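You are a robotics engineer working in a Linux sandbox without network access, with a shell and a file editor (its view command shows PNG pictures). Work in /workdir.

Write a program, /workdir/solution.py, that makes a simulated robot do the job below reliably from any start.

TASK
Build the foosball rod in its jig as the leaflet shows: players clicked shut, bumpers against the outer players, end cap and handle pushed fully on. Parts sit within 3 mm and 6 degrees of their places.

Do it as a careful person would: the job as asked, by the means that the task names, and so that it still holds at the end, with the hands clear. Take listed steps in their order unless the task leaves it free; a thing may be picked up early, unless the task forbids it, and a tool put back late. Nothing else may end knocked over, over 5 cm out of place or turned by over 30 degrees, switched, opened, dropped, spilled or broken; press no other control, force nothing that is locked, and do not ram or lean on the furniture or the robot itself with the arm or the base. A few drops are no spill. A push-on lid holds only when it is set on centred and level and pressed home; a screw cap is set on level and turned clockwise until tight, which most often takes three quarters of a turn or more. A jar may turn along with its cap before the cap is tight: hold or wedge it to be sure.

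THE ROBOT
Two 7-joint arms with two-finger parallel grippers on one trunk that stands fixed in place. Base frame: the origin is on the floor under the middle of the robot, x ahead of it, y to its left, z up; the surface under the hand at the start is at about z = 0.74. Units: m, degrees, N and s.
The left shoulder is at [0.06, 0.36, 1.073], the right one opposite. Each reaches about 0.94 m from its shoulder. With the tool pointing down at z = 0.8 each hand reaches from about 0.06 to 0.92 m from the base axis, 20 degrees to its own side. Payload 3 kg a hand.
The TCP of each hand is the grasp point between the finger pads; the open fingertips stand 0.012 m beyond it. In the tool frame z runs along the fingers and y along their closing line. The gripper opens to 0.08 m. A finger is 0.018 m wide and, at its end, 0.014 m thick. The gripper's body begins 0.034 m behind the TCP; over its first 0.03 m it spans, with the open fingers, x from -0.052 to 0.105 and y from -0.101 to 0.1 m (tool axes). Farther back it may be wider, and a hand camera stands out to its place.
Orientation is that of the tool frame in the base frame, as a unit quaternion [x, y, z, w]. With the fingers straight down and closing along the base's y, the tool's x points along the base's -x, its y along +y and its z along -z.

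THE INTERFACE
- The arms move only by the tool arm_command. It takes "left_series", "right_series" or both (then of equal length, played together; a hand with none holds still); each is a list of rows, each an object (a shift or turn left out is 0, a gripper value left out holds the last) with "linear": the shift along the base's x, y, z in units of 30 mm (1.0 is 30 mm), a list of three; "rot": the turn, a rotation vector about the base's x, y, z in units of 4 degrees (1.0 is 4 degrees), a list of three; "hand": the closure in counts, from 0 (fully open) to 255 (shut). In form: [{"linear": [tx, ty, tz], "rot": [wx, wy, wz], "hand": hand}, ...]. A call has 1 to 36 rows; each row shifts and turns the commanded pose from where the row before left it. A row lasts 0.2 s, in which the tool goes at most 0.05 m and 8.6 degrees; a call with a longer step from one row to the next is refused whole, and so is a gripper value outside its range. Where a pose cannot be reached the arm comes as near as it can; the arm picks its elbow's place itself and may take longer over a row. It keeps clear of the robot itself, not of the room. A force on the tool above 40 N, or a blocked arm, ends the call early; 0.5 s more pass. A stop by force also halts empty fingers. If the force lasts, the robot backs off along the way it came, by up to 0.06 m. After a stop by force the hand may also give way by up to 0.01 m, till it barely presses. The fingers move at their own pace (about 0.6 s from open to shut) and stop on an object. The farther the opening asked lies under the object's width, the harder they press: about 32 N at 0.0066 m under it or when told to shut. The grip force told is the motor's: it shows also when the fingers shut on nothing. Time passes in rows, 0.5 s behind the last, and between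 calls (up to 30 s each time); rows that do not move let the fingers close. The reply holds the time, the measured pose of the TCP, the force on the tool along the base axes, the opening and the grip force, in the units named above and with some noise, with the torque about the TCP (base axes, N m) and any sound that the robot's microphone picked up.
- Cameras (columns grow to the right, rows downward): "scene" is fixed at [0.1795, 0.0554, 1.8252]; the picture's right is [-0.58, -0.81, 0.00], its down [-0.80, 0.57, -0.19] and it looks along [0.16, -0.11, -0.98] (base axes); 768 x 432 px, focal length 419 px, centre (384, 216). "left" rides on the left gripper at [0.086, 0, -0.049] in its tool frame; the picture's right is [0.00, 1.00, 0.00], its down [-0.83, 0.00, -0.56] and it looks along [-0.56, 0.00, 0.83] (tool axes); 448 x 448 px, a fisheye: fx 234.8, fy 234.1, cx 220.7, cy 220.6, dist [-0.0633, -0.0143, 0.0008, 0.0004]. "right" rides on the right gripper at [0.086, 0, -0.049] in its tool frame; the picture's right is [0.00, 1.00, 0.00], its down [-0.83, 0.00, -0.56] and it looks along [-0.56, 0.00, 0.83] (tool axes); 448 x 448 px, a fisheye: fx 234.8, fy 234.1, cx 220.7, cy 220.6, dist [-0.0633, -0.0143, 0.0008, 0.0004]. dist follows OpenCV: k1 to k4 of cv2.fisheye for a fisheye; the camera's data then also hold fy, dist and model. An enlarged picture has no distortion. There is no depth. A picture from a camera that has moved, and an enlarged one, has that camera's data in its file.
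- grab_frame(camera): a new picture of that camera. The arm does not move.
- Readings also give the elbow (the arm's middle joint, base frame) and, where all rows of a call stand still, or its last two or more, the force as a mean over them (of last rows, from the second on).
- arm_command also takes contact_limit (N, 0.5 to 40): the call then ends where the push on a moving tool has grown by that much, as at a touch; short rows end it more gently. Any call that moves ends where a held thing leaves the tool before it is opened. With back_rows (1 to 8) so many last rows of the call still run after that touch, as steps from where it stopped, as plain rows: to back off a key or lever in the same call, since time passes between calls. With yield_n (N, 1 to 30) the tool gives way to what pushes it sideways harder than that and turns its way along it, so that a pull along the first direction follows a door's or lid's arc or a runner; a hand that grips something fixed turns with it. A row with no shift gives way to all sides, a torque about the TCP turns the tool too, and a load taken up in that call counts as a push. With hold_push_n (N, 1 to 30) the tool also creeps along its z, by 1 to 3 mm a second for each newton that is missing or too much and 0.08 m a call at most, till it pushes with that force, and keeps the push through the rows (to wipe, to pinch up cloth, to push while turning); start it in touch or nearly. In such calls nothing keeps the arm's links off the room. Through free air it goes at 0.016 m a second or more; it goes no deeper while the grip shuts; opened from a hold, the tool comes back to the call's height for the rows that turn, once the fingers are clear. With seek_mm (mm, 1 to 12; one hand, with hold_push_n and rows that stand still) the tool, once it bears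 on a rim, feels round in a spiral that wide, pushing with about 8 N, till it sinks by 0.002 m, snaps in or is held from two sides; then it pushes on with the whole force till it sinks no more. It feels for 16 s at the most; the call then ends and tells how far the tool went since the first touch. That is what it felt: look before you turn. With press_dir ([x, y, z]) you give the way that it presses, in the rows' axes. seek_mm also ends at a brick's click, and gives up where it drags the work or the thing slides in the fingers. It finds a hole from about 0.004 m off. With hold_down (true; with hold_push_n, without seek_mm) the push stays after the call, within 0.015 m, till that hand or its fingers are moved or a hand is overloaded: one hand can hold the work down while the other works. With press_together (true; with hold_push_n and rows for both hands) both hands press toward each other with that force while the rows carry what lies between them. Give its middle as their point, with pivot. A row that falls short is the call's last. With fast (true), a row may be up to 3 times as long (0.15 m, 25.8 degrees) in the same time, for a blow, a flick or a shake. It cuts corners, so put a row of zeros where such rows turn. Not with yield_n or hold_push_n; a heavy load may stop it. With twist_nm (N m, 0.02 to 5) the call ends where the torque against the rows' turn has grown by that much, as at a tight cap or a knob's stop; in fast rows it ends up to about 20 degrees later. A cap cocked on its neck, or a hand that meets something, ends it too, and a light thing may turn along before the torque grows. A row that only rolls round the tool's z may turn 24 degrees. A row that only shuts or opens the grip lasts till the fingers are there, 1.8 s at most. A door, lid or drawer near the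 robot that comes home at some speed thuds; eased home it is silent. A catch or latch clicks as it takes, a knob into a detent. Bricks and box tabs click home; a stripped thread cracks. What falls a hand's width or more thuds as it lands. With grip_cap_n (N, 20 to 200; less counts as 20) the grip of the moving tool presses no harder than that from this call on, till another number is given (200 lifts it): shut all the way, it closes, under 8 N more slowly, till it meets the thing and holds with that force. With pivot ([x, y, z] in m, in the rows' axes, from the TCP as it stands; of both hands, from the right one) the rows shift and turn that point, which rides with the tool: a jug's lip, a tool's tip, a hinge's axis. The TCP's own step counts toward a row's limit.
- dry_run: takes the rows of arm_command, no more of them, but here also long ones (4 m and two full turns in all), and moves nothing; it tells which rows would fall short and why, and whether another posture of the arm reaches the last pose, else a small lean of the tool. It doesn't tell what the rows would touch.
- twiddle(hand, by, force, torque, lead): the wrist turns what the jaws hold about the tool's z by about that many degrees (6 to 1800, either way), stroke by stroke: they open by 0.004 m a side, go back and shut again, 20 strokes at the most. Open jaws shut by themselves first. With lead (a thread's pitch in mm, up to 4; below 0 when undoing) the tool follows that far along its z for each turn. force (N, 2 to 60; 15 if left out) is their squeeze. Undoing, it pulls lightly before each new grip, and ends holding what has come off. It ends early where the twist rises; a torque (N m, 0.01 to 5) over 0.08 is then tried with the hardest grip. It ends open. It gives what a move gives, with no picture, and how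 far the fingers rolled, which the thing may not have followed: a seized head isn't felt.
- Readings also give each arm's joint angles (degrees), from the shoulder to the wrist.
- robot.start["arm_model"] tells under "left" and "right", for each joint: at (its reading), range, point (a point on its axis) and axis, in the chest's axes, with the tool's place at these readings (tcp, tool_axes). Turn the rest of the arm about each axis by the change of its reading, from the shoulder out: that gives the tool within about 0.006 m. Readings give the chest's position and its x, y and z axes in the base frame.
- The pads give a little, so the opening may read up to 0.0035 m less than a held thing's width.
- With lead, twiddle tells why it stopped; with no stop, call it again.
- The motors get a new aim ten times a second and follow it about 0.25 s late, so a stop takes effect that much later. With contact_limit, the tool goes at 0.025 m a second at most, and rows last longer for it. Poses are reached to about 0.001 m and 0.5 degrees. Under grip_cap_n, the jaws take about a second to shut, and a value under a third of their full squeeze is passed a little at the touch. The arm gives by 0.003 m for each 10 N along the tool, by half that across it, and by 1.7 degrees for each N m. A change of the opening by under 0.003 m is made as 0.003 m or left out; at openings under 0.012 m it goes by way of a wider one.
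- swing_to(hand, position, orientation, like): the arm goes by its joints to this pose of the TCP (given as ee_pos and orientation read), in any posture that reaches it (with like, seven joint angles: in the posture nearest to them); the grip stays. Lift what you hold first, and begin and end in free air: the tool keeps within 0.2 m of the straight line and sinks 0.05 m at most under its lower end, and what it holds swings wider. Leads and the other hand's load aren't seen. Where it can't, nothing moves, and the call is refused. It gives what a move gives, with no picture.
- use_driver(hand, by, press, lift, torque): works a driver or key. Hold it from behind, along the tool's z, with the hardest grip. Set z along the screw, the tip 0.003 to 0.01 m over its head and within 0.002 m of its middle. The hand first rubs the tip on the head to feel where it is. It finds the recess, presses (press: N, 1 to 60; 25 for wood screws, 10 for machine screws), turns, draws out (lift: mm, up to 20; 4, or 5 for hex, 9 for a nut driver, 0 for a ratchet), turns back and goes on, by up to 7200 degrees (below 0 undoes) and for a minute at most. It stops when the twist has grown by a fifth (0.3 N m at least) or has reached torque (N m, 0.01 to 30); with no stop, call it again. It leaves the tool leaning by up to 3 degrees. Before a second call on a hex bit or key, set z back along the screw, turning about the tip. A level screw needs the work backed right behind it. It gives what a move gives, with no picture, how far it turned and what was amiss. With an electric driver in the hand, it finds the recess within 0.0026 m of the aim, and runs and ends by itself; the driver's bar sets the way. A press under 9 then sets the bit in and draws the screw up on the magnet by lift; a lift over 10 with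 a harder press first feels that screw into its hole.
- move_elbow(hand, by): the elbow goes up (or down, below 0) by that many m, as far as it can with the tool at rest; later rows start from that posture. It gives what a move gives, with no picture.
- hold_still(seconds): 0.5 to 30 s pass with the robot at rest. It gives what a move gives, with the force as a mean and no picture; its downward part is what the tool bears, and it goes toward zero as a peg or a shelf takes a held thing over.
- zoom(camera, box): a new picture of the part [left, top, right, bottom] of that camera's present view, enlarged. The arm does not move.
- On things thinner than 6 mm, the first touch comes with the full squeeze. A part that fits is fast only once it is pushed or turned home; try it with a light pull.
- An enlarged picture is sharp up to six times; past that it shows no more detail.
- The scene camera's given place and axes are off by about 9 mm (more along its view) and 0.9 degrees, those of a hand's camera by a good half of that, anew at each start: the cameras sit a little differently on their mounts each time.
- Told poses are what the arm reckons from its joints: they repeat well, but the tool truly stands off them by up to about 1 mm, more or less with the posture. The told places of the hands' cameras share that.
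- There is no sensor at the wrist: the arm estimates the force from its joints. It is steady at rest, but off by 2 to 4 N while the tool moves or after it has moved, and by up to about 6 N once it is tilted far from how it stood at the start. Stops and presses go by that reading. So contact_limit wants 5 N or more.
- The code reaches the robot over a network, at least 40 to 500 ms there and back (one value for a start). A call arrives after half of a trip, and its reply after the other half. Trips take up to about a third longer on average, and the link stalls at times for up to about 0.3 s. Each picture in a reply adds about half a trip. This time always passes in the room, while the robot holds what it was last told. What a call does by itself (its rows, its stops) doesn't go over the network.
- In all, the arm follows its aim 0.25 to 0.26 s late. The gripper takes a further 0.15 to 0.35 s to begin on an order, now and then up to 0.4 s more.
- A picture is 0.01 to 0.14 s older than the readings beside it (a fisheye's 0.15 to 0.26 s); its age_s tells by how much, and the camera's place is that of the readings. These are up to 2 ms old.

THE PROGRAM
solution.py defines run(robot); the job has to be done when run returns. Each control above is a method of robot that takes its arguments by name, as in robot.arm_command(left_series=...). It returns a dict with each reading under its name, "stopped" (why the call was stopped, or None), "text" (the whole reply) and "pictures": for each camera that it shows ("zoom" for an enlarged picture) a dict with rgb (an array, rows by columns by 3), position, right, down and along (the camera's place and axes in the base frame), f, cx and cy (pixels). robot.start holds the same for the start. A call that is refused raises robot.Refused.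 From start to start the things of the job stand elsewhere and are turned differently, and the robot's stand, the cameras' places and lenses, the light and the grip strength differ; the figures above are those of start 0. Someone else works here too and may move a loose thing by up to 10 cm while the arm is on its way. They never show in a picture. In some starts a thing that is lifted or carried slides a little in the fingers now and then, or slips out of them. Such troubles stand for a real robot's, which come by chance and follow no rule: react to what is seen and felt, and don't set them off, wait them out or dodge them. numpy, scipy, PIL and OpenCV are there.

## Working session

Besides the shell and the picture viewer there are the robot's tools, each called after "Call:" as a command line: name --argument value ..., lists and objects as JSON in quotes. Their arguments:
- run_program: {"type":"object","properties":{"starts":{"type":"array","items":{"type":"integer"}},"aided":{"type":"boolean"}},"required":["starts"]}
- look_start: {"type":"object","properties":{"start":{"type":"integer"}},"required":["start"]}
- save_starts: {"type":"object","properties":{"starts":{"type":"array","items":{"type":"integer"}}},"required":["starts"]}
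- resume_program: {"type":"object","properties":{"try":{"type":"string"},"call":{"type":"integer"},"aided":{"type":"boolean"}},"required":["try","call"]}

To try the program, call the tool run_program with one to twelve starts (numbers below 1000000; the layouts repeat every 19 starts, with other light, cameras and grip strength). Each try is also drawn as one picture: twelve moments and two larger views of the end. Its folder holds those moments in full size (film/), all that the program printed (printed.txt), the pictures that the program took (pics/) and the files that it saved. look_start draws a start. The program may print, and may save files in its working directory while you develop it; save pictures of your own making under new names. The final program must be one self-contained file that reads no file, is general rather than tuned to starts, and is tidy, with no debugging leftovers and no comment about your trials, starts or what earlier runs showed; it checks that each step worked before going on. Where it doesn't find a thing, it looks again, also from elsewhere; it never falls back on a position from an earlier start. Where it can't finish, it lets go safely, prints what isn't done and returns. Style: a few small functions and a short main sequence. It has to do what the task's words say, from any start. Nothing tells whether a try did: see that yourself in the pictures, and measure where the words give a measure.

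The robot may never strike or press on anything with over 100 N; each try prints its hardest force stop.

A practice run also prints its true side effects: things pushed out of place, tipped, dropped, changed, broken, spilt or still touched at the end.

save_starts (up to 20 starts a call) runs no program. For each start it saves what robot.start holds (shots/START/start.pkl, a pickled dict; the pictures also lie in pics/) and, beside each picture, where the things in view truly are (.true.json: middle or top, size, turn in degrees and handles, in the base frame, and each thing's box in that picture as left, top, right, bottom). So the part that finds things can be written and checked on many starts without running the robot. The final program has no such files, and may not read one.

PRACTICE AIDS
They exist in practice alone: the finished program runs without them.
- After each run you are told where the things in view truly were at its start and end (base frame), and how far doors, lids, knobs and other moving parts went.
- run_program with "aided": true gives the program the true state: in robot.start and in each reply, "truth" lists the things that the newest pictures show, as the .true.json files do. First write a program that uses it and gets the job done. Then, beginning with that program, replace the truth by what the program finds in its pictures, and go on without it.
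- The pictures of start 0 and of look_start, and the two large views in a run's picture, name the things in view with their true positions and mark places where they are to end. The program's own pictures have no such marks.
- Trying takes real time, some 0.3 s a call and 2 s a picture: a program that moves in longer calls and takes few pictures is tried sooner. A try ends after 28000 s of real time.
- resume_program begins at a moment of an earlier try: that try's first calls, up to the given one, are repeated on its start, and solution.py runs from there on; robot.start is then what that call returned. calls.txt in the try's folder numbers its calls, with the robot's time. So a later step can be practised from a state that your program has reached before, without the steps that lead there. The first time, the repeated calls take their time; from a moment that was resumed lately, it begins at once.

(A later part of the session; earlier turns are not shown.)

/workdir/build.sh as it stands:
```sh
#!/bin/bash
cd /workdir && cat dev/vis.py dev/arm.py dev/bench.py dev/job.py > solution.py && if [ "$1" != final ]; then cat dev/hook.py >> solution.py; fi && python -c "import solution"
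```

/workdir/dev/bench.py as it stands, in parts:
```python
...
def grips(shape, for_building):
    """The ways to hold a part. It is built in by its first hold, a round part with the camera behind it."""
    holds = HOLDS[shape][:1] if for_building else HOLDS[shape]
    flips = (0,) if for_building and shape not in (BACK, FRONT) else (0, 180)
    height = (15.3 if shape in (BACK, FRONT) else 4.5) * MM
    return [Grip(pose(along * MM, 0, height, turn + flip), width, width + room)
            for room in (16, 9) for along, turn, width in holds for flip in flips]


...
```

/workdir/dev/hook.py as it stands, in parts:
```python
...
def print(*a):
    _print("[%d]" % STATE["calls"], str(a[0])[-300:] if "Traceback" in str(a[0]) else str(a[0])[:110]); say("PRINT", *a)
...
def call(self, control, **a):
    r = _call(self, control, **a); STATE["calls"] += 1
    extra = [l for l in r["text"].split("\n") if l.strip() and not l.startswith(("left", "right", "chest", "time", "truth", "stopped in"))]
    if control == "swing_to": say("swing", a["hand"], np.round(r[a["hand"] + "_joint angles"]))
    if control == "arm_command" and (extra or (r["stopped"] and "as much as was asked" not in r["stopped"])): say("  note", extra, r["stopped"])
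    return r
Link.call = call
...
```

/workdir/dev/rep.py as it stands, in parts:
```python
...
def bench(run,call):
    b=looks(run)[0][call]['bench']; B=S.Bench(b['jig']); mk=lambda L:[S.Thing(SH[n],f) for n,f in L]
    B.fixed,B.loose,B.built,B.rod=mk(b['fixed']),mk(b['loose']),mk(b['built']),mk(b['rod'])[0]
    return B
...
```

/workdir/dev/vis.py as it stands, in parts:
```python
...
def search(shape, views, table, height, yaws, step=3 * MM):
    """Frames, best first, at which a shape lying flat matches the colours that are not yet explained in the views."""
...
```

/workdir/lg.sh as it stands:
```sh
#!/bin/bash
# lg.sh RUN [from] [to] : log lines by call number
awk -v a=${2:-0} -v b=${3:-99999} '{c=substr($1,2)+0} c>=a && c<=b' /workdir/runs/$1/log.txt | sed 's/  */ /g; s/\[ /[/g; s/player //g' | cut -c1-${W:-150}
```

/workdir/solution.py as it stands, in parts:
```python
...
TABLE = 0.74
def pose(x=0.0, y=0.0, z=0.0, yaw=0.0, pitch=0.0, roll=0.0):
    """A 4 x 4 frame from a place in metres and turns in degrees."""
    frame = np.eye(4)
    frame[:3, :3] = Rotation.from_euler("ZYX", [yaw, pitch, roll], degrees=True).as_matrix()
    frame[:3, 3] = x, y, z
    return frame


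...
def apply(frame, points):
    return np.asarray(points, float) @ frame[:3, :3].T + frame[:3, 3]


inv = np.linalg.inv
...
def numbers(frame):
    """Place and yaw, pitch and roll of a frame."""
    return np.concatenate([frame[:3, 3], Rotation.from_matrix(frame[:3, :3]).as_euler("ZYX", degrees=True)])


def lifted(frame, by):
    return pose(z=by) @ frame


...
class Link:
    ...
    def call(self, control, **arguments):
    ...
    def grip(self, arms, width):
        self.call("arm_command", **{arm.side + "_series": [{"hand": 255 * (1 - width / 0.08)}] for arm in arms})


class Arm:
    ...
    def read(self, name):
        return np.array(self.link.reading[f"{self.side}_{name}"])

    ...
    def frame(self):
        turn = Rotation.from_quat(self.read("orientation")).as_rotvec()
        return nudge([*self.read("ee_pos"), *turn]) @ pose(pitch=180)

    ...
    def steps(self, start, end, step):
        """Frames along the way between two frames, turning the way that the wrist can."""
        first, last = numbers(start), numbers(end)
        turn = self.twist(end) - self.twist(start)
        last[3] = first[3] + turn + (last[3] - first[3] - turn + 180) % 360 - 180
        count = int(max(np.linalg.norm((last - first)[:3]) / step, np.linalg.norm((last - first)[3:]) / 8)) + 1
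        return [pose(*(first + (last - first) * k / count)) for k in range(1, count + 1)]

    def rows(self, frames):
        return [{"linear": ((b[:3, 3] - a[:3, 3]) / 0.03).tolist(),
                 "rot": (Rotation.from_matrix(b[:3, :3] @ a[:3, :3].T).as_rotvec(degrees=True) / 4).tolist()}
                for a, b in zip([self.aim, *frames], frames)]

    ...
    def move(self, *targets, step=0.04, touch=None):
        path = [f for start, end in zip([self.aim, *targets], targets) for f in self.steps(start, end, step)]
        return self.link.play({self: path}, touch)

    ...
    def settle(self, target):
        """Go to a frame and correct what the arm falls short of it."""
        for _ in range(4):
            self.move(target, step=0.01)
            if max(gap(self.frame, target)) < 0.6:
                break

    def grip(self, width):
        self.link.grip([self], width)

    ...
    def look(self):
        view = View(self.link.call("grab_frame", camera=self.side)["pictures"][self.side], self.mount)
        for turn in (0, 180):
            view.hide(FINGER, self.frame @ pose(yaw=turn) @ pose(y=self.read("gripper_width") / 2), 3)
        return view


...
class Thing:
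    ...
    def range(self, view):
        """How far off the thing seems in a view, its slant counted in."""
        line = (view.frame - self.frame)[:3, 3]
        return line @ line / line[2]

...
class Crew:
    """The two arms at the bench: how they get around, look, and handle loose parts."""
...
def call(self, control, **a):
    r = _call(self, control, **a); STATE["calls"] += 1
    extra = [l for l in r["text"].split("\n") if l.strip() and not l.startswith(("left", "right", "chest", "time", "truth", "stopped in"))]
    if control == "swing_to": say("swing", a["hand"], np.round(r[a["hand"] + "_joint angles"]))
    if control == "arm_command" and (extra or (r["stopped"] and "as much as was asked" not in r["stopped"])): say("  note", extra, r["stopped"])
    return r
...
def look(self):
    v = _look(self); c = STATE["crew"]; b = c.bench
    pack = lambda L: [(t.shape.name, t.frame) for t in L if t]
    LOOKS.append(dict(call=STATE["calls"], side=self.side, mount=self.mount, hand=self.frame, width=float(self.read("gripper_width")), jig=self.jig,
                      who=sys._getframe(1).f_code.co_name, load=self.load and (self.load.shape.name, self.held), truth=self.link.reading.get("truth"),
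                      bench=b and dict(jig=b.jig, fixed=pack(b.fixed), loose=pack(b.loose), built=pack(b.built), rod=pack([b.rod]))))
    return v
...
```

```bash
cd /workdir && python - <<'E'
import glob,re
for f in sorted(glob.glob('runs/028*/log.txt')+glob.glob('runs/032*/log.txt')+glob.glob('runs/026*/log.txt')):
    out=[];last=None
    for l in open(f):
        c=l[1:].split()[0]
        if '] take ' in l: out.append(' '+re.search(r'take (?:player |end )?(\w)',l).group(1)+('L' if ' left ' in l else 'R'))
        if 'fit look_at_load' in l and c!=last:
            last=c; d=[float(x) for x in re.search(r'd \[([^\]]*)\]',l).group(1).split()]
            if max(abs(d[0])/1.5,abs(d[2]),abs(d[4])/1.5)>2: out.append('(%.0f,%.0f,p%.0f)'%(d[0],d[2],d[4]))
        if 'left the tool' in l: out.append('!!r'+re.search(r'row (\d+)',l).group(1))
    print(f.split('/')[1],''.join(out))
E
```

```text
026_start0  bL bR bL bL bL hR cL bR bL fR fR fR bL bR cL cL hR
026_start11  bR bR bL bL hR bR bL fR(0,-1,p-3) fR fR(1,-2,p-2) bL bR cL hR
026_start14  bR bL bL bL hR cL bR bL fRTraceback (most recent call last):
  File "<stdin>", line 5, in <module>
IndexError: list index out of range
```

```bash
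cd /workdir && cat > dev/slips.py <<'E'
import glob,re,sys
for f in sorted(sum((glob.glob(f'/workdir/runs/{a}*/log.txt') for a in sys.argv[1:]),[])):
    out=[];last=None
    for l in open(f):
        if not l.startswith('['): continue
        c=l[1:].split()[0]
        if '] take ' in l: out.append(' '+{'back':'b','front':'f','bumper':'u','cap':'c','handle':'h'}[re.search(r'take (?:player |end )?(\w+)',l).group(1)]+('L' if ' left ' in l else 'R'))
        if 'fit look_at_load' in l and c!=last:
            last=c; d=[float(x) for x in re.search(r'd \[([^\]]*)\]',l).group(1).split()]
            if max(abs(d[0])/1.5,abs(d[2]),abs(d[4])/1.5)>2: out.append('(%.0f,%.0f,p%.0f)'%(d[0],d[2],d[4]))
        if 'left the tool' in l: out.append('!!r'+re.search(r'row (\d+)',l).group(1))
    print(f.split('/')[3],''.join(out))
E
python dev/slips.py 026 028 032
```

```text
026_start0  bL bR bL bL bL hR cL uR uL fR fR fR uL uR cL cL hR
026_start11  bR bR bL bL hR uR uL fR(0,-1,p-3) fR fR(1,-2,p-2) uL uR cL hR
026_start14  bR bL bL bL hR cL uR uL fR
026_start18  bL bR bL bL hR cL uR uL
026_start5  bR bR bR bL bL hR uL uR fR fR fL fL fL fL
028_start0  bL bR bL bL bL hR
028_start1  bR bL!!r23 bL
028_start2  bR bL bR bL bL
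028_start3  bR bL bL bL bL bL bL bL bL bL bL bL bL bL bL bL bL bL
028_start4  bR(1,-1,p-4) bL bR bL!!r7 bL bL bL(-2,4,p-1)!!r15 bL bL bL bL bL(-2,2,p-0) bL bL(-2,3,p0) bL bL bL bL bL bL
028_start5  bR bR bL bL hR hR hR hR fL fL fR fR
028_start6  bR bR bL bL bL bL!!r2 bL bL bL bL bL bL
028_start7  bL bL bL fR fR fR fR fR
028_start8  bR bL bL
028_start9  bL(1,-2,p-1) bL bL fR fR fR fR
032_start3  bR bL!!r2 bL!!r7 bR bL!!r6 bL hR cL uR uL fR fR fR fR uL uR cL hR
```

```bash
cd /workdir && ./lg.sh 032_start3 74 87 | cut -c1-140; sed -n 78,88p runs/032_start3/calls.txt | tr '\n' ';'; cat > dev/exp17.py <<'E'

def run(robot):
    np.set_printoptions(suppress=True, linewidth=200)
    crew = Crew(robot); crew.jig = pose(0.46, -0.05, TABLE); arm = crew.left
    def say(t): print(t, numbers(arm.frame)[:3].round(4), arm.read("gripper_width"), arm.read("grip_force"))
    say("start"); arm.look()
    for k in range(3):
        crew.link.call("hold_still", seconds=3); say("still")
    arm.look()
    base = arm.aim
    for k in range(6):
        r = crew.link.call("arm_command", left_series=arm.rows(arm.steps(arm.aim, pose(0.03 * (k % 2 == 0)) @ base, 0.01))); arm.aim = arm.frame
        say(r["stopped"]); arm.look()
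E
cat dev/{vis,arm,bench,job}.py dev/exp17.py > solution.py
```

```text
[76 127s] fit confirm back d [-0.4 -1. -0.4 0.1 -0.2 -0.3] share 0.74 err [-0.2 -0.4 -0.5] yaw 0.3 tilt 0
[76 127s] fit jig_in jig d [-0.6 -1.2 0.4 0.1 0. 0. ] share 0.85 
[76 127s] STEP back
[76 127s] take back [-129.7 300.5 0. 32.8 0. 0. ] left grip [2.5 0. ] open 46 slide [0. 0. 0.]
[82 137s] fit take back d [1. -0.1 0. 0.1 0. 0. ] share 0.72 err [0.2 0.5 0. ] yaw 0.0 tilt 0
[84 140s] feel 8 False l left [0.3 -0.1 0.6] F [-0.7 0.6 0.4]
[87 143s] note [] stopped in row 2 (left hand): the held thing left the tool; the commanded pose is now the measured one
[87 143s] PRINT back: the part has left the fingers
[87 143s] recover 
78 133.9 s arm_command;79 135.1 s arm_command;80 135.2 s grab_frame;81 137.1 s arm_command;82 137.2 s grab_frame;83 138.1 s arm_command;84 139.7 s arm_command;85 140.9 s arm_command;86 141.9 s arm_command;87 143.0 s arm_command;88 144.2 s arm_command;
```

Call:
resume_program --try "032_start3" --call 86

```text
start 3: the program ran to its end; ended at 162 s after 17 calls; force stops 0; side effects: sr back1 is still touched; picture: runs/033_start3/film.png
truly, at the start (base frame, m): player back middle [0.331, -0.052, 0.748], turned -60.0 degrees; player back middle [0.32, 0.244, 0.748], turned -57.0 degrees; player back middle [0.428, 0.463, 0.748], turned -173.0 degrees; steel rod middle [0.596, -0.125, 0.768], turned 8.0 degrees; rubber bumper middle [0.497, 0.182, 0.757], turned 94.0 degrees; rubber bumper middle [0.498, -0.32, 0.757], turned 2.0 degrees; end cap middle [0.492, 0.269, 0.756], turned -86.0 degrees; striped player front middle [0.309, -0.197, 0.745], turned 11.0 degrees; striped player front middle [0.358, -0.554, 0.745], turned 135.0 degrees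; striped player front middle [0.345, -0.326, 0.745], turned -134.0 degrees; rod handle middle [0.503, -0.422, 0.76], turned 93.0 degrees; short parts rest middle [0.494, 0.227, 0.744], turned -86.0 degrees; rod rest middle [0.597, -0.124, 0.754], turned -82.0 degrees; long parts rest middle [0.502, -0.39, 0.744], turned -88.0 degrees; leaflet middle [0.801, -0.069, 0.873], turned -87.0 degrees
truly, at the end (base frame, m): player back middle [0.448, -0.18, 0.778], turned -90.0 degrees; player back middle [0.318, 0.243, 0.748], turned -57.0 degrees; player back middle [0.428, 0.463, 0.748], turned -173.0 degrees; steel rod middle [0.596, -0.125, 0.768], turned 8.0 degrees; rubber bumper middle [0.497, 0.182, 0.757], turned 94.0 degrees; rubber bumper middle [0.498, -0.32, 0.757], turned 2.0 degrees; end cap middle [0.492, 0.269, 0.756], turned -86.0 degrees; striped player front middle [0.309, -0.197, 0.745], turned 11.0 degrees; striped player front middle [0.358, -0.554, 0.745], turned 135.0 degrees; striped player front middle [0.345, -0.326, 0.745], turned -134.0 degrees; rod handle middle [0.503, -0.422, 0.76], turned 93.0 degrees; short parts rest middle [0.494, 0.227, 0.744], turned -86.0 degrees; long parts rest middle [0.502, -0.39, 0.744], turned -88.0 degrees
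start [0.3327 0.2524 0.7576] 0.0295 29.4
still [0.3327 0.2524 0.7576] 0.0295 29.0
still [0.3327 0.2524 0.7576] 0.0295 29.3
still [0.3327 0.2524 0.7576] 0.0295 28.8
None [0.3625 0.252  0.758 ] 0.0292 29.3
None [0.3331 0.2527 0.7582] 0.0292 29.0
None [0.3626 0.2524 0.7577] 0.0292 29.0
None [0.3331 0.2523 0.7576] 0.0292 28.6
None [0.3621 0.2523 0.7576] 0.0292 28.7
None [0.333  0.2526 0.7576] 0.0292 29.3
```

```bash
cd /workdir && cat > dev/exp17.py <<'E'

def run(robot):
    np.set_printoptions(suppress=True, linewidth=200)
    crew = Crew(robot); crew.jig = pose(0.46, -0.05, TABLE); arm = crew.left
    def say(t):
        view = arm.look(); T = [t for t in crew.link.reading["truth"] if t["name"] == "player back"]
        t0 = min(T, key=lambda t: np.linalg.norm(t["centre"] - arm.frame[:3, 3]))
        print(str(t)[:40], round(crew.link.reading["time"], 1), (numbers(arm.frame)[2] * 1000).round(), arm.read("gripper_width"), arm.read("grip_force"), (apply(inv(arm.frame), t0["centre"]) * 1000).round(), t0.get("tilt"))
    say("start")
    for k in range(12):
        r = crew.link.call("arm_command", left_series=arm.rows(arm.steps(arm.aim, lifted(arm.aim, 0.01), 0.004))); arm.aim = arm.frame
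        say(r["stopped"])
E
cat dev/{vis,arm,bench,job}.py dev/exp17.py > solution.py
```

```text
(no output)
```

Call:
resume_program --try "032_start3" --call 86 --aided true

```text
start 3: the program ran to its end; ended at 159 s after 25 calls; force stops 0; side effects: none; picture: runs/034_start3/film.png
truly, at the start (base frame, m): player back middle [0.331, -0.052, 0.748], turned -60.0 degrees; player back middle [0.32, 0.244, 0.748], turned -57.0 degrees; player back middle [0.428, 0.463, 0.748], turned -173.0 degrees; steel rod middle [0.596, -0.125, 0.768], turned 8.0 degrees; rubber bumper middle [0.497, 0.182, 0.757], turned 94.0 degrees; rubber bumper middle [0.498, -0.32, 0.757], turned 2.0 degrees; end cap middle [0.492, 0.269, 0.756], turned -86.0 degrees; striped player front middle [0.309, -0.197, 0.745], turned 11.0 degrees; striped player front middle [0.358, -0.554, 0.745], turned 135.0 degrees; striped player front middle [0.345, -0.326, 0.745], turned -134.0 degrees; rod handle middle [0.503, -0.422, 0.76], turned 93.0 degrees; short parts rest middle [0.494, 0.227, 0.744], turned -86.0 degrees; rod rest middle [0.597, -0.124, 0.754], turned -82.0 degrees; long parts rest middle [0.502, -0.39, 0.744], turned -88.0 degrees; leaflet middle [0.801, -0.069, 0.873], turned -87.0 degrees
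truly, at the end (base frame, m): player back middle [0.448, -0.18, 0.778], turned -90.0 degrees; player back middle [0.321, 0.244, 0.748], turned -57.0 degrees; player back middle [0.428, 0.463, 0.748], turned -173.0 degrees; steel rod middle [0.596, -0.125, 0.768], turned 8.0 degrees; rubber bumper middle [0.497, 0.182, 0.757], turned 94.0 degrees; rubber bumper middle [0.498, -0.32, 0.757], turned 2.0 degrees; end cap middle [0.492, 0.269, 0.756], turned -86.0 degrees; striped player front middle [0.309, -0.197, 0.745], turned 11.0 degrees; striped player front middle [0.358, -0.554, 0.745], turned 135.0 degrees; striped player front middle [0.345, -0.326, 0.745], turned -134.0 degrees; rod handle middle [0.503, -0.422, 0.76], turned 93.0 degrees; short parts rest middle [0.494, 0.227, 0.744], turned -86.0 degrees; long parts rest middle [0.502, -0.39, 0.744], turned -88.0 degrees
start 141.9 758.0 0.0295 29.4 [-15.  -0.  -8.] 0
stopped in row 3 (left hand): the held t 143.6 768.0 0.0 22.7 [-14.  -1. -20.] 0
None 145.0 777.0 0.0 22.3 [-15.  -1. -29.] 0
None 146.4 788.0 0.0 23.1 [-14.  -1. -40.] 0
None 147.8 797.0 0.0 23.0 [-15.  -1. -49.] 0
None 149.2 807.0 0.0 22.5 [-14.  -0. -59.] 0
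None 150.6 817.0 0.0 22.5 [-15.  -0. -69.] 0
None 152.1 827.0 0.0 23.0 [-15.  -0. -79.] 0
None 153.5 837.0 0.0 22.8 [-15.  -0. -89.] 0
None 154.9 847.0 0.0 22.6 [-15.  -0. -99.] 0
None 156.3 857.0 0.0 22.8 [ -15.    0. -109.] 0
None 157.7 866.0 0.0 22.4 [ -15.   -0. -118.] 0
None 159.1 877.0 0.0 22.5 [ -15.   -0. -129.] 0
```

```bash
cd /workdir && cat > dev/exp17.py <<'E'

def run(robot):
    np.set_printoptions(suppress=True, linewidth=200)
    crew = Crew(robot); crew.jig = pose(0.46, -0.05, TABLE); arm = crew.left
    def say(t):
        view = arm.look(); T = [t for t in crew.link.reading["truth"] if t["name"] == "player back"]
        t0 = min(T, key=lambda t: np.linalg.norm(t["centre"] - arm.frame[:3, 3]))
        print(str(t)[:40], round(crew.link.reading["time"], 1), (numbers(arm.frame)[2] * 1000).round(), arm.read("gripper_width"), arm.read("grip_force"), (apply(inv(arm.frame), t0["centre"]) * 1000).round(), t0.get("tilt"))
    home = arm.frame
    for rep in range(5):
        arm.settle(home @ pose(0.008, 0, -0.0028)); arm.grip(0); say("gripped")
        for z in (0.015, 0.06, -0.04, 0.04, -0.06):
            r = crew.link.call("arm_command", left_series=arm.rows(arm.steps(arm.aim, lifted(arm.aim, z), 0.004))); arm.aim = arm.frame
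            if z in (0.015, -0.06) or r["stopped"]: say(r["stopped"])
            if r["stopped"]: break
        else: arm.move(home @ pose(0.008, 0, 0.002), step=0.003)
        arm.grip(0.046)
E
cat dev/{vis,arm,bench,job}.py dev/exp17.py > solution.py
```

```text
(no output)
```

Call:
resume_program --try "032_start3" --call 84 --aided true

```text
start 3: the program ran to its end; ended at 225 s after 54 calls; force stops 0; side effects: none; picture: runs/035_start3/film.png
truly, at the start (base frame, m): player back middle [0.331, -0.052, 0.748], turned -60.0 degrees; player back middle [0.32, 0.244, 0.748], turned -57.0 degrees; player back middle [0.428, 0.463, 0.748], turned -173.0 degrees; steel rod middle [0.596, -0.125, 0.768], turned 8.0 degrees; rubber bumper middle [0.497, 0.182, 0.757], turned 94.0 degrees; rubber bumper middle [0.498, -0.32, 0.757], turned 2.0 degrees; end cap middle [0.492, 0.269, 0.756], turned -86.0 degrees; striped player front middle [0.309, -0.197, 0.745], turned 11.0 degrees; striped player front middle [0.358, -0.554, 0.745], turned 135.0 degrees; striped player front middle [0.345, -0.326, 0.745], turned -134.0 degrees; rod handle middle [0.503, -0.422, 0.76], turned 93.0 degrees; short parts rest middle [0.494, 0.227, 0.744], turned -86.0 degrees; rod rest middle [0.597, -0.124, 0.754], turned -82.0 degrees; long parts rest middle [0.502, -0.39, 0.744], turned -88.0 degrees; leaflet middle [0.801, -0.069, 0.873], turned -87.0 degrees
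truly, at the end (base frame, m): player back middle [0.448, -0.18, 0.778], turned -90.0 degrees; player back middle [0.32, 0.245, 0.748], turned -58.0 degrees; player back middle [0.428, 0.463, 0.748], turned -173.0 degrees; steel rod middle [0.596, -0.125, 0.768], turned 8.0 degrees; rubber bumper middle [0.497, 0.182, 0.757], turned 94.0 degrees; rubber bumper middle [0.498, -0.32, 0.757], turned 2.0 degrees; end cap middle [0.492, 0.269, 0.756], turned -86.0 degrees; striped player front middle [0.309, -0.197, 0.745], turned 11.0 degrees; striped player front middle [0.358, -0.554, 0.745], turned 135.0 degrees; striped player front middle [0.345, -0.326, 0.745], turned -134.0 degrees; rod handle middle [0.503, -0.422, 0.76], turned 93.0 degrees; short parts rest middle [0.494, 0.227, 0.744], turned -86.0 degrees; long parts rest middle [0.502, -0.39, 0.744], turned -88.0 degrees
gripped 141.7 753.0 0.0296 29.1 [-23.  -0.  -5.] 0
stopped in row 4 (left hand): the held t 143.4 768.0 0.0 20.4 [-23.   2. -20.] 0
gripped 147.3 753.0 0.0296 28.7 [-24.  -0.  -5.] 0
None 148.9 768.0 0.0296 28.8 [-24.   0.  -5.] 0
None 162.2 769.0 0.0296 29.3 [-24.   1.  -7.] 5
gripped 167.0 752.0 0.0296 28.9 [-24.   0.  -4.] 0
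None 168.6 767.0 0.0296 28.8 [-24.  -0.  -4.] 0
None 181.8 768.0 0.0296 28.8 [-24.  -0.  -6.] 5
gripped 186.9 752.0 0.0296 29.1 [-23.  -0.  -4.] 0
None 188.6 768.0 0.0296 29.0 [-23.   0.  -5.] 0
None 201.8 768.0 0.0296 28.7 [-23.   0.  -4.] 0
gripped 207.0 752.0 0.0296 29.4 [-23.  -0.  -4.] 0
None 208.6 768.0 0.0296 28.8 [-22.   0.  -4.] 0
None 222.1 768.0 0.0296 28.5 [-23.  -0.  -4.] 0
```

```bash
cd /workdir && python - <<'E'
p='dev/hook.py'; s=open(p).read()
s=s.replace('''    if control == "swing_to"''','''    for l in r["text"].split("\\n"):
        if "out of reach" in l: side = l.split()[0]; say("  REACH", l[:6], l[l.find("("):][:110], np.round(r[side + "_ee_pos"], 2), np.round(r[side + "_joint angles"]))
    if control == "swing_to"''')
open(p,'w').write(s)
p='dev/bench.py'; s=open(p).read()
s=s.replace("height = (15.3 if shape","height = (12.8 if shape")
open(p,'w').write(s)
E
./build.sh
```

```text
(no output)
```

Call:
run_program --starts '[1,4,6,10,12,13,15,16]' --aided true

```text
start 1: the program ran to its end; ended at 877 s after 510 calls; force stops 0; side effects: none; picture: runs/036_start1/film.png
truly, at the start (base frame, m): player back middle [0.378, 0.046, 0.748], turned 143.0 degrees; player back middle [0.386, 0.305, 0.748], turned 97.0 degrees; player back middle [0.41, 0.471, 0.748], turned 155.0 degrees; steel rod middle [0.629, 0.095, 0.768], turned -4.0 degrees; rubber bumper middle [0.538, 0.308, 0.757], turned 113.0 degrees; rubber bumper middle [0.539, -0.303, 0.757], turned -3.0 degrees; end cap middle [0.504, 0.388, 0.756], turned -67.0 degrees; striped player front middle [0.39, -0.416, 0.745], turned 56.0 degrees; striped player front middle [0.4, -0.274, 0.745], turned -20.0 degrees; striped player front middle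 [0.353, -0.123, 0.745], turned -150.0 degrees; rod handle middle [0.533, -0.405, 0.76], turned 88.0 degrees; leaflet middle [0.793, -0.062, 0.873], turned -88.0 degrees; short parts rest middle [0.521, 0.349, 0.744], turned -67.0 degrees; rod rest middle [0.63, 0.095, 0.754], turned -94.0 degrees; long parts rest middle [0.535, -0.373, 0.744], turned -93.0 degrees
truly, at the end (base frame, m): player back middle [0.498, -0.13, 0.778], turned -90.0 degrees; player back middle [0.498, 0.0, 0.778], turned -90.0 degrees; player back middle [0.498, 0.129, 0.778], turned -90.0 degrees; steel rod middle [0.51, 0.001, 0.781], turned 0.0 degrees; rubber bumper middle [0.51, 0.155, 0.78], turned 0.0 degrees; rubber bumper middle [0.51, -0.156, 0.78], turned 0.0 degrees; end cap middle [0.51, 0.336, 0.78], turned 180.0 degrees; striped player front middle [0.498, -0.129, 0.787], turned -91.0 degrees; striped player front middle [0.498, 0.0, 0.787], turned -90.0 degrees; striped player front middle [0.498, 0.129, 0.787], turned -90.0 degrees; rod handle middle [0.51, -0.337, 0.781], turned 0.0 degrees; long parts rest middle [0.535, -0.373, 0.744], turned -94.0 degrees; short parts rest middle [0.521, 0.349, 0.744], turned -67.0 degrees
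[5] finding the jig: the arm fell short
[509] The foosball rod is built.

start 4: the program ran to its end; ended at 2212 s after 1401 calls; force stops 0; side effects: none; picture: runs/036_start4/film.png
truly, at the start (base frame, m): player back middle [0.37, -0.124, 0.748], turned 34.0 degrees; player back middle [0.429, 0.223, 0.748], turned -74.0 degrees; player back middle [0.359, 0.062, 0.748], turned 152.0 degrees; steel rod middle [0.622, 0.019, 0.768], turned 2.0 degrees; rubber bumper middle [0.534, 0.211, 0.757], turned 83.0 degrees; rubber bumper middle [0.554, -0.298, 0.757], turned 3.0 degrees; end cap middle [0.544, 0.298, 0.756], turned -97.0 degrees; striped player front middle [0.408, -0.325, 0.745], turned 128.0 degrees; striped player front middle [0.395, -0.551, 0.745], turned 48.0 degrees; striped player front middle [0.496, -0.394, 0.745], turned -175.0 degrees; rod handle middle [0.56, -0.4, 0.76], turned 95.0 degrees; rod rest middle [0.623, 0.019, 0.754], turned -88.0 degrees; long parts rest middle [0.559, -0.368, 0.744], turned -87.0 degrees; short parts rest middle [0.539, 0.256, 0.744], turned -97.0 degrees; leaflet middle [0.827, -0.129, 0.873], turned -76.0 degrees
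truly, at the end (base frame, m): player back middle [0.498, -0.18, 0.778], turned -90.0 degrees; player back middle [0.499, 0.08, 0.778], turned -90.0 degrees; player back middle [0.498, -0.049, 0.778], turned -90.0 degrees; steel rod middle [0.51, -0.049, 0.781], turned 0.0 degrees; rubber bumper middle [0.511, 0.106, 0.78], turned 180.0 degrees; rubber bumper middle [0.523, -0.408, 0.751], turned 163.0 degrees; end cap middle [0.49, 0.35, 0.751], turned -1.0 degrees; striped player front middle [0.499, 0.08, 0.787], turned -91.0 degrees; striped player front middle [0.498, -0.18, 0.787], turned -90.0 degrees; striped player front middle [0.498, -0.05, 0.787], turned -89.0 degrees; rod handle middle [0.63, -0.41, 0.755], turned -180.0 degrees; long parts rest middle [0.558, -0.369, 0.744], turned -87.0 degrees; short parts rest middle [0.538, 0.256, 0.744], turned -99.0 degrees
[5] finding the jig: the arm fell short
[153] making room for the rod: the fingers did not shut on the part
[168] making room for the rod: the fingers did not shut on the part
[179] making room for the rod: the end cap is no longer under the hand
[193] making room for the rod: the end cap is no longer under the hand
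[450] bumpers: the part has left the fingers
[547] bumpers: the bumper does not go onto the rod
[633] bumpers: the bumper does not go onto the rod
[712] bumpers: the bumper does not go onto the rod
[812] bumpers: the bumper does not go onto the rod
[910] bumpers: the bumper does not go onto the rod
[1017] bumpers: the bumper does not go onto the rod
[1122] bumpers: the bumper does not go onto the rod
[1245] bumpers: the bumper does not go onto the rod
[1361] bumpers: the part has left the fingers
[1381] bumpers: there is no way to take a bumper
[1393] bumpers: there is no way to take a bumper
[1400] Not done: bumpers, end cap and handle, closing up the bumpers

start 6: the program ran to its end; ended at 1534 s after 1121 calls; force stops 0; side effects: none; picture: runs/036_start6/film.png
truly, at the start (base frame, m): player back middle [0.264, -0.189, 0.748], turned 135.0 degrees; player back middle [0.369, 0.103, 0.748], turned -36.0 degrees; player back middle [0.366, 0.269, 0.748], turned 7.0 degrees; steel rod middle [0.527, -0.118, 0.768], turned 0.0 degrees; rubber bumper middle [0.462, 0.082, 0.757], turned 94.0 degrees; rubber bumper middle [0.425, -0.441, 0.757], turned 12.0 degrees; end cap middle [0.457, 0.169, 0.756], turned -86.0 degrees; striped player front middle [0.304, -0.623, 0.745], turned 97.0 degrees; striped player front middle [0.622, -0.411, 0.745], turned -164.0 degrees; striped player front middle [0.299, -0.352, 0.745], turned -103.0 degrees; rod handle middle [0.446, -0.541, 0.76], turned 103.0 degrees; long parts rest middle [0.44, -0.509, 0.744], turned -78.0 degrees; short parts rest middle [0.46, 0.127, 0.744], turned -86.0 degrees; leaflet middle [0.691, -0.049, 0.873], turned -87.0 degrees; rod rest middle [0.528, -0.118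, 0.754], turned -90.0 degrees
truly, at the end (base frame, m): player back middle [0.398, -0.28, 0.778], turned -90.0 degrees; player back middle [0.398, -0.151, 0.778], turned -90.0 degrees; player back middle [0.398, -0.02, 0.778], turned -90.0 degrees; steel rod middle [0.41, -0.151, 0.781], turned 0.0 degrees; rubber bumper middle [0.497, 0.041, 0.751], turned -137.0 degrees; rubber bumper middle [0.41, 0.006, 0.78], turned 180.0 degrees; end cap middle [0.366, 0.206, 0.75], turned 180.0 degrees; striped player front middle [0.398, -0.28, 0.787], turned -91.0 degrees; striped player front middle [0.398, -0.15, 0.787], turned -90.0 degrees; striped player front middle [0.398, -0.02, 0.787], turned -90.0 degrees; rod handle middle [0.526, -0.551, 0.755], turned -1.0 degrees; long parts rest middle [0.439, -0.509, 0.744], turned -78.0 degrees; short parts rest middle [0.469, 0.128, 0.744], turned -91.0 degrees
[5] finding the jig: the arm fell short
[61] player back: the player back is no longer under the hand
[164] making room for the rod: the fingers did not shut on the part
[173] making room for the rod: the end cap does not lie as expected
[192] making room for the rod: the arm fell short
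[208] making room for the rod: the fingers met something on their way down
[427] bumpers: the part has left the fingers
[507] bumpers: the bumper does not go onto the rod
[512] bumpers: the part has left the fingers
[593] bumpers: the bumper does not go onto the rod
[685] bumpers: the bumper does not go onto the rod
[791] bumpers: the bumper does not go onto the rod
[897] bumpers: the bumper does not go onto the rod
[983] bumpers: the bumper does not go onto the rod
[1027] bumpers: the part has left the fingers
[1090] bumpers: there is no way to take a bumper
[1102] bumpers: there is no way to take a bumper
[1112] bumpers: there is no way to take a bumper
[1120] Not done: bumpers, end cap and handle, closing up the bumpers

start 10: the program ran to its end; ended at 754 s after 497 calls; force stops 0; side effects: none; picture: runs/036_start10/film.png
truly, at the start (base frame, m): player back middle [0.314, 0.089, 0.748], turned -51.0 degrees; player back middle [0.582, 0.336, 0.748], turned 123.0 degrees; player back middle [0.595, 0.161, 0.748], turned -18.0 degrees; steel rod middle [0.623, -0.18, 0.768], turned 4.0 degrees; rubber bumper middle [0.463, 0.176, 0.757], turned 83.0 degrees; rubber bumper middle [0.486, -0.327, 0.757], turned 5.0 degrees; end cap middle [0.473, 0.262, 0.756], turned -97.0 degrees; striped player front middle [0.328, -0.242, 0.745], turned -164.0 degrees; striped player front middle [0.331, -0.404, 0.745], turned 96.0 degrees; striped player front middle [0.365, -0.54, 0.745], turned -49.0 degrees; rod handle middle [0.496, -0.429, 0.76], turned 97.0 degrees; rod rest middle [0.623, -0.18, 0.754], turned -86.0 degrees; short parts rest middle [0.468, 0.22, 0.744], turned -97.0 degrees; long parts rest middle [0.493, -0.397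, 0.744], turned -85.0 degrees; leaflet middle [0.793, -0.03, 0.873], turned -89.0 degrees; lid middle [0.92, 0.44, 0.893], turned -80.0 degrees
truly, at the end (base frame, m): player back middle [0.447, -0.23, 0.778], turned -90.0 degrees; player back middle [0.449, 0.029, 0.778], turned -90.0 degrees; player back middle [0.448, -0.1, 0.778], turned -90.0 degrees; steel rod middle [0.46, -0.099, 0.781], turned 0.0 degrees; rubber bumper middle [0.46, 0.055, 0.78], turned -180.0 degrees; rubber bumper middle [0.459, -0.256, 0.78], turned 180.0 degrees; end cap middle [0.461, 0.236, 0.78], turned 0.0 degrees; striped player front middle [0.449, 0.029, 0.787], turned -90.0 degrees; striped player front middle [0.447, -0.23, 0.787], turned -90.0 degrees; striped player front middle [0.448, -0.1, 0.787], turned -91.0 degrees; rod handle middle [0.459, -0.437, 0.781], turned 180.0 degrees; long parts rest middle [0.494, -0.397, 0.744], turned -85.0 degrees; short parts rest middle [0.467, 0.221, 0.744], turned -97.0 degrees
[5] finding the jig: the arm fell short
[496] The foosball rod is built.

start 12: the program ran to its end; ended at 1182 s after 685 calls; force stops 0; side effects: none; picture: runs/036_start12/film.png
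truly, at the start (base frame, m): player back middle [0.352, 0.152, 0.748], turned 31.0 degrees; player back middle [0.44, 0.152, 0.748], turned 164.0 degrees; player back middle [0.477, 0.3, 0.748], turned -34.0 degrees; steel rod middle [0.587, -0.181, 0.768], turned -2.0 degrees; rubber bumper middle [0.507, 0.085, 0.757], turned 93.0 degrees; rubber bumper middle [0.477, -0.446, 0.757], turned -4.0 degrees; end cap middle [0.502, 0.172, 0.756], turned -87.0 degrees; striped player front middle [0.683, -0.455, 0.745], turned -38.0 degrees; striped player front middle [0.34, -0.367, 0.745], turned 64.0 degrees; striped player front middle [0.349, -0.523, 0.745], turned -157.0 degrees; rod handle middle [0.471, -0.548, 0.76], turned 87.0 degrees; short parts rest middle [0.505, 0.13, 0.744], turned -87.0 degrees; rod rest middle [0.587, -0.181, 0.754], turned -92.0 degrees; long parts rest middle [0.473, -0.516, 0.744], turned -94.0 degrees; leaflet middle [0.801, -0.151, 0.873], turned -110.0 degrees; lid middle [0.92, 0.39, 0.893], turned -80.0 degrees
truly, at the end (base frame, m): player back middle [0.448, -0.15, 0.778], turned -90.0 degrees; player back middle [0.448, -0.28, 0.778], turned -90.0 degrees; player back middle [0.448, -0.021, 0.778], turned -90.0 degrees; steel rod middle [0.46, -0.15, 0.781], turned 0.0 degrees; rubber bumper middle [0.46, 0.006, 0.78], turned 180.0 degrees; rubber bumper middle [0.46, -0.306, 0.78], turned 0.0 degrees; end cap middle [0.46, 0.185, 0.78], turned 0.0 degrees; striped player front middle [0.448, -0.279, 0.787], turned -91.0 degrees; striped player front middle [0.448, -0.02, 0.787], turned -91.0 degrees; striped player front middle [0.448, -0.15, 0.787], turned -90.0 degrees; rod handle middle [0.46, -0.488, 0.781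], turned 0.0 degrees; long parts rest middle [0.474, -0.516, 0.744], turned -94.0 degrees; short parts rest middle [0.504, 0.13, 0.744], turned -87.0 degrees
[5] finding the jig: the arm fell short
[204] making room for the rod: the player front does not lie as expected
[259] making room for the rod: the player front does not lie as expected
[352] rod: the robot refused arm_command: give rows for one hand, or as many for the one as for the other
[412] player front: the player front is no longer under the hand
[683] The foosball rod is built.

start 13: the program ran to its end; ended at 986 s after 679 calls; force stops 0; side effects: none; picture: runs/036_start13/film.png
truly, at the start (base frame, m): player back middle [0.511, 0.432, 0.748], turned -146.0 degrees; player back middle [0.479, 0.109, 0.748], turned 12.0 degrees; player back middle [0.495, 0.271, 0.748], turned -145.0 degrees; steel rod middle [0.766, -0.041, 0.768], turned -6.0 degrees; rubber bumper middle [0.622, 0.242, 0.757], turned 91.0 degrees; rubber bumper middle [0.529, -0.337, 0.757], turned 23.0 degrees; end cap middle [0.62, 0.329, 0.756], turned -89.0 degrees; striped player front middle [0.466, -0.358, 0.745], turned 5.0 degrees; striped player front middle [0.494, -0.127, 0.745], turned -175.0 degrees; striped player front middle [0.678, -0.399, 0.745], turned -157.0 degrees; rod handle middle [0.571, -0.431, 0.76], turned 115.0 degrees; short parts rest middle [0.621, 0.287, 0.744], turned -89.0 degrees; rod rest middle [0.767, -0.041, 0.754], turned -96.0 degrees; long parts rest middle [0.558, -0.401, 0.744], turned -67.0 degrees
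truly, at the end (base frame, m): player back middle [0.598, 0.079, 0.778], turned -90.0 degrees; player back middle [0.598, -0.179, 0.778], turned -90.0 degrees; player back middle [0.598, -0.05, 0.778], turned -90.0 degrees; steel rod middle [0.61, -0.049, 0.781], turned 0.0 degrees; rubber bumper middle [0.611, 0.106, 0.78], turned 0.0 degrees; rubber bumper middle [0.609, -0.206, 0.78], turned 0.0 degrees; end cap middle [0.611, 0.286, 0.78], turned 0.0 degrees; striped player front middle [0.598, -0.049, 0.787], turned -90.0 degrees; striped player front middle [0.598, 0.08, 0.787], turned -91.0 degrees; striped player front middle [0.598, -0.18, 0.787], turned -89.0 degrees; rod handle middle [0.609, -0.387, 0.781], turned 0.0 degrees; long parts rest middle [0.558, -0.401, 0.744], turned -67.0 degrees; short parts rest middle [0.615, 0.287, 0.744], turned -86.0 degrees
[5] finding the jig: the arm fell short
[105] player back: the player back is no longer under the hand
[224] player front: the arm fell short
[234] player front: the arm fell short
[331] player front: the player front does not go into its place
[575] end cap and handle: they do not stop at their seats
[678] The foosball rod is built.

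start 15: the program ran to its end; ended at 864 s after 538 calls; force stops 0; side effects: none; picture: runs/036_start15/film.png
truly, at the start (base frame, m): player back middle [0.318, -0.138, 0.748], turned 153.0 degrees; player back middle [0.342, 0.073, 0.748], turned 45.0 degrees; player back middle [0.603, 0.208, 0.748], turned -50.0 degrees; steel rod middle [0.577, -0.085, 0.768], turned 1.0 degrees; rubber bumper middle [0.435, 0.096, 0.757], turned 87.0 degrees; rubber bumper middle [0.483, -0.435, 0.757], turned 3.0 degrees; end cap middle [0.44, 0.183, 0.756], turned -93.0 degrees; striped player front middle [0.317, -0.262, 0.745], turned -144.0 degrees; striped player front middle [0.452, -0.682, 0.745], turned -35.0 degrees; striped player front middle [0.603, -0.52, 0.745], turned 85.0 degrees; rod handle middle [0.49, -0.537, 0.76], turned 95.0 degrees; long parts rest middle [0.488, -0.505, 0.744], turned -87.0 degrees; rod rest middle [0.578, -0.085, 0.754], turned -89.0 degrees; leaflet middle [0.782, -0.129, 0.873], turned -76.0 degrees; short parts rest middle [0.438, 0.141, 0.744], turned -93.0 degrees
truly, at the end (base frame, m): player back middle [0.448, -0.199, 0.778], turned -90.0 degrees; player back middle [0.447, -0.329, 0.778], turned -90.0 degrees; player back middle [0.448, -0.071, 0.778], turned -90.0 degrees; steel rod middle [0.46, -0.199, 0.781], turned 0.0 degrees; rubber bumper middle [0.461, -0.044, 0.78], turned 0.0 degrees; rubber bumper middle [0.459, -0.356, 0.78], turned 180.0 degrees; end cap middle [0.461, 0.137, 0.78], turned 0.0 degrees; striped player front middle [0.448, -0.071, 0.787], turned -89.0 degrees; striped player front middle [0.447, -0.329, 0.787], turned -90.0 degrees; striped player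 front middle [0.448, -0.2, 0.787], turned -89.0 degrees; rod handle middle [0.459, -0.536, 0.781], turned 1.0 degrees; long parts rest middle [0.486, -0.504, 0.744], turned -86.0 degrees; short parts rest middle [0.437, 0.141, 0.744], turned -93.0 degrees
[5] finding the jig: the arm fell short
[57] player back: the arm fell short
[277] player front: the player front is no longer under the hand
[537] The foosball rod is built.

start 16: the program ran to its end; ended at 788 s after 560 calls; force stops 1, the hardest at 40 N; side effects: none; picture: runs/036_start16/film.png
truly, at the start (base frame, m): player back middle [0.423, 0.072, 0.748], turned 109.0 degrees; player back middle [0.717, 0.162, 0.748], turned 115.0 degrees; player back middle [0.488, 0.321, 0.748], turned -77.0 degrees; steel rod middle [0.703, -0.185, 0.768], turned -2.0 degrees; rubber bumper middle [0.539, 0.088, 0.757], turned 101.0 degrees; rubber bumper middle [0.597, -0.414, 0.757], turned -1.0 degrees; end cap middle [0.523, 0.174, 0.756], turned -79.0 degrees; striped player front middle [0.412, -0.224, 0.745], turned 50.0 degrees; striped player front middle [0.479, -0.407, 0.745], turned -84.0 degrees; striped player front middle [0.463, -0.561, 0.745], turned -1.0 degrees; rod handle middle [0.596, -0.517, 0.76], turned 90.0 degrees; short parts rest middle [0.531, 0.132, 0.744], turned -79.0 degrees; rod rest middle [0.704, -0.185, 0.754], turned -92.0 degrees; long parts rest middle [0.597, -0.484, 0.744], turned -91.0 degrees
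truly, at the end (base frame, m): player back middle [0.548, -0.279, 0.778], turned -90.0 degrees; player back middle [0.548, -0.021, 0.778], turned -90.0 degrees; player back middle [0.548, -0.15, 0.778], turned -90.0 degrees; steel rod middle [0.56, -0.149, 0.781], turned 0.0 degrees; rubber bumper middle [0.56, 0.006, 0.78], turned -180.0 degrees; rubber bumper middle [0.561, -0.305, 0.78], turned -180.0 degrees; end cap middle [0.56, 0.187, 0.78], turned 180.0 degrees; striped player front middle [0.548, -0.021, 0.787], turned -90.0 degrees; striped player front middle [0.548, -0.279, 0.787], turned -90.0 degrees; striped player front middle [0.548, -0.15, 0.787], turned -89.0 degrees; rod handle middle [0.561, -0.486, 0.781], turned 180.0 degrees; long parts rest middle [0.598, -0.484, 0.744], turned -91.0 degrees; short parts rest middle [0.534, 0.133, 0.744], turned -81.0 degrees
[5] finding the jig: the arm fell short
[169] making room for the rod: the fingers did not shut on the part
[286] player front: the player front is no longer under the hand
[559] The foosball rod is built.
```

```bash
cd /workdir; python dev/slips.py 036 | cut -c1-260; grep -h "REACH" runs/036*/log.txt | sed 's/  */ /g' | cut -c1-210; grep -h RESULT runs/036*/log.txt | cut -c1-50; grep -c "swing" runs/036*/log.txt | tr '\n' ' '
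```

```text
036_start1  bL bR bL hR uL uR fR fR fR fR fR uL uR cL hR
036_start10  bR bL bL hR uR uL fR fR fR fR fR uL uR(-3,1,p-0) cL hR
036_start12  bL bR bL hR cL uL uR fR fR fR fR fR fR fR fR uL uR cL hR
036_start13  bR bL bL bL hR uL fR fL fL fR fR fR fR uL uR cL hR cL cL
036_start15  bR bR bL bL bL hR uR uL fR fR fR fR fR uL uR cL hR
036_start16  bR bL bL bL hR cL cL uR uL fR fR fR fR fR uL uR cL hR
036_start4  bR bL(0,-0,p-3) bL hR cL cL cL cL cL uR uR uR fR fL fR fR uL uR!!r2 uR uR uR uR uR uR uR uR uR uR uR uR uR uR uR uR uR uR!!r1
036_start6  bL bL bR bL hR cL cL cR cR cL uR fR fR fR fR fR uR uL uL uL uL uL uL uL uL uL uL uL uL uL!!r12 uL uL
[5 22s] REACH left h (row 19: the arm would meet the other arm; short by 0.027 m and 0.0 degrees) [ 0.42 -0.02 1.01] [129. 29. -90. 123. 36. 67. 21.]
[5 20s] REACH left h (row 19: the arm would meet the other arm; short by 0.029 m and 0.0 degrees) [ 0.42 -0.02 1.01] [130. 32. -91. 123. 38. 68. 19.]
[5 21s] REACH left h (row 19: the arm would meet the other arm; short by 0.028 m and 0.0 degrees) [ 0.42 -0.02 1.01] [130. 29. -90. 123. 35. 66. 21.]
[5 20s] REACH left h (row 19: the arm would meet the other arm; short by 0.037 m and 0.0 degrees) [ 0.42 -0.01 1.01] [131. 35. -94. 124. 40. 69. 17.]
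[221 351s] REACH left h (row 25: joint 1, 7 at its end (1 is at the shoulder); short by 0.005 m and 7.0 degrees) [0.5 0.19 0.83] [ 164. -18. -146. 143. -23. 24. 119.]
[224 354s] REACH left h (row 1: joint 1, 7 at its end (1 is at the shoulder); short by 0.007 m and 7.0 degrees) [0.5 0.19 0.83] [ 163. -18. -146. 143. -22. 24. 119.]
[231 362s] REACH left h (row 2: joint 1, 7 at its end (1 is at the shoulder); short by 0.007 m and 7.0 degrees) [0.49 0.19 0.83] [ 163. -18. -145. 143. -22. 24. 119.]
[234 365s] REACH left h (row 1: joint 1, 7 at its end (1 is at the shoulder); short by 0.007 m and 6.0 degrees) [0.49 0.19 0.83] [ 162. -18. -145. 143. -21. 24. 119.]
[5 21s] REACH left h (row 19: the arm would meet the other arm; short by 0.029 m and 0.0 degrees) [ 0.42 -0.02 1.01] [130. 32. -92. 123. 39. 68. 19.]
[57 122s] REACH right (row 21: the arm would meet the other arm; short by 0.038 m and 7.0 degrees) [0.39 0.05 0.83] [ 91. 26. -38. 131. 30. 32. -99.]
[5 20s] REACH left h (row 19: the arm would meet the other arm; short by 0.029 m and 0.0 degrees) [ 0.42 -0.02 1.01] [130. 31. -91. 123. 37. 67. 20.]
[5 21s] REACH left h (row 19: the arm would meet the other arm; short by 0.028 m and 0.0 degrees) [ 0.42 -0.02 1.01] [129. 30. -90. 123. 36. 67. 21.]
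[5 20s] REACH left h (row 19: the arm would meet the other arm; short by 0.028 m and 0.0 degrees) [ 0.42 -0.02 1.02] [130. 31. -91. 123. 38. 67. 20.]
[192 314s] REACH right (row 1: joint 1, 2 at its end (1 is at the shoulder); short by 0.009 m and 1.0 degrees) [0.43 0.11 0.78] [ 164. -99. -96. 110. -100. 88. -85.]
[208 331s] REACH right (row 5: joint 1, 2 at its end (1 is at the shoulder); short by 0.004 m and 0.0 degrees) [0.43 0.11 0.76] [ 164. -99. -98. 109. -101. 85. -87.]
[510 876s] RESULT 11 worst 1.1 clicks 4 [(-337, 'h
[497 754s] RESULT 8 worst 1.4 clicks 4 [(-337, 'ha
[684 1182s] RESULT 10 worst 1.1 clicks 4 [(-338, '
[679 986s] RESULT 11 worst 1.1 clicks 4 [(-337, 'h
[538 863s] RESULT 10 worst 1.5 clicks 4 [(-336, 'h
[560 788s] RESULT 10 worst 1.5 clicks 4 [(-336, 'h
[1401 2211s] RESULT 11 worst 204.6 clicks 3 [(-360
[1121 1534s] RESULT 11 worst 135.0 clicks 3 [(-401
runs/036_start1/log.txt:6 runs/036_start10/log.txt:6 runs/036_start12/log.txt:8 runs/036_start13/log.txt:4 runs/036_start15/log.txt:6 runs/036_start16/log.txt:5 runs/036_start4/log.txt:7 runs/036_start6/log.txt:10 
```

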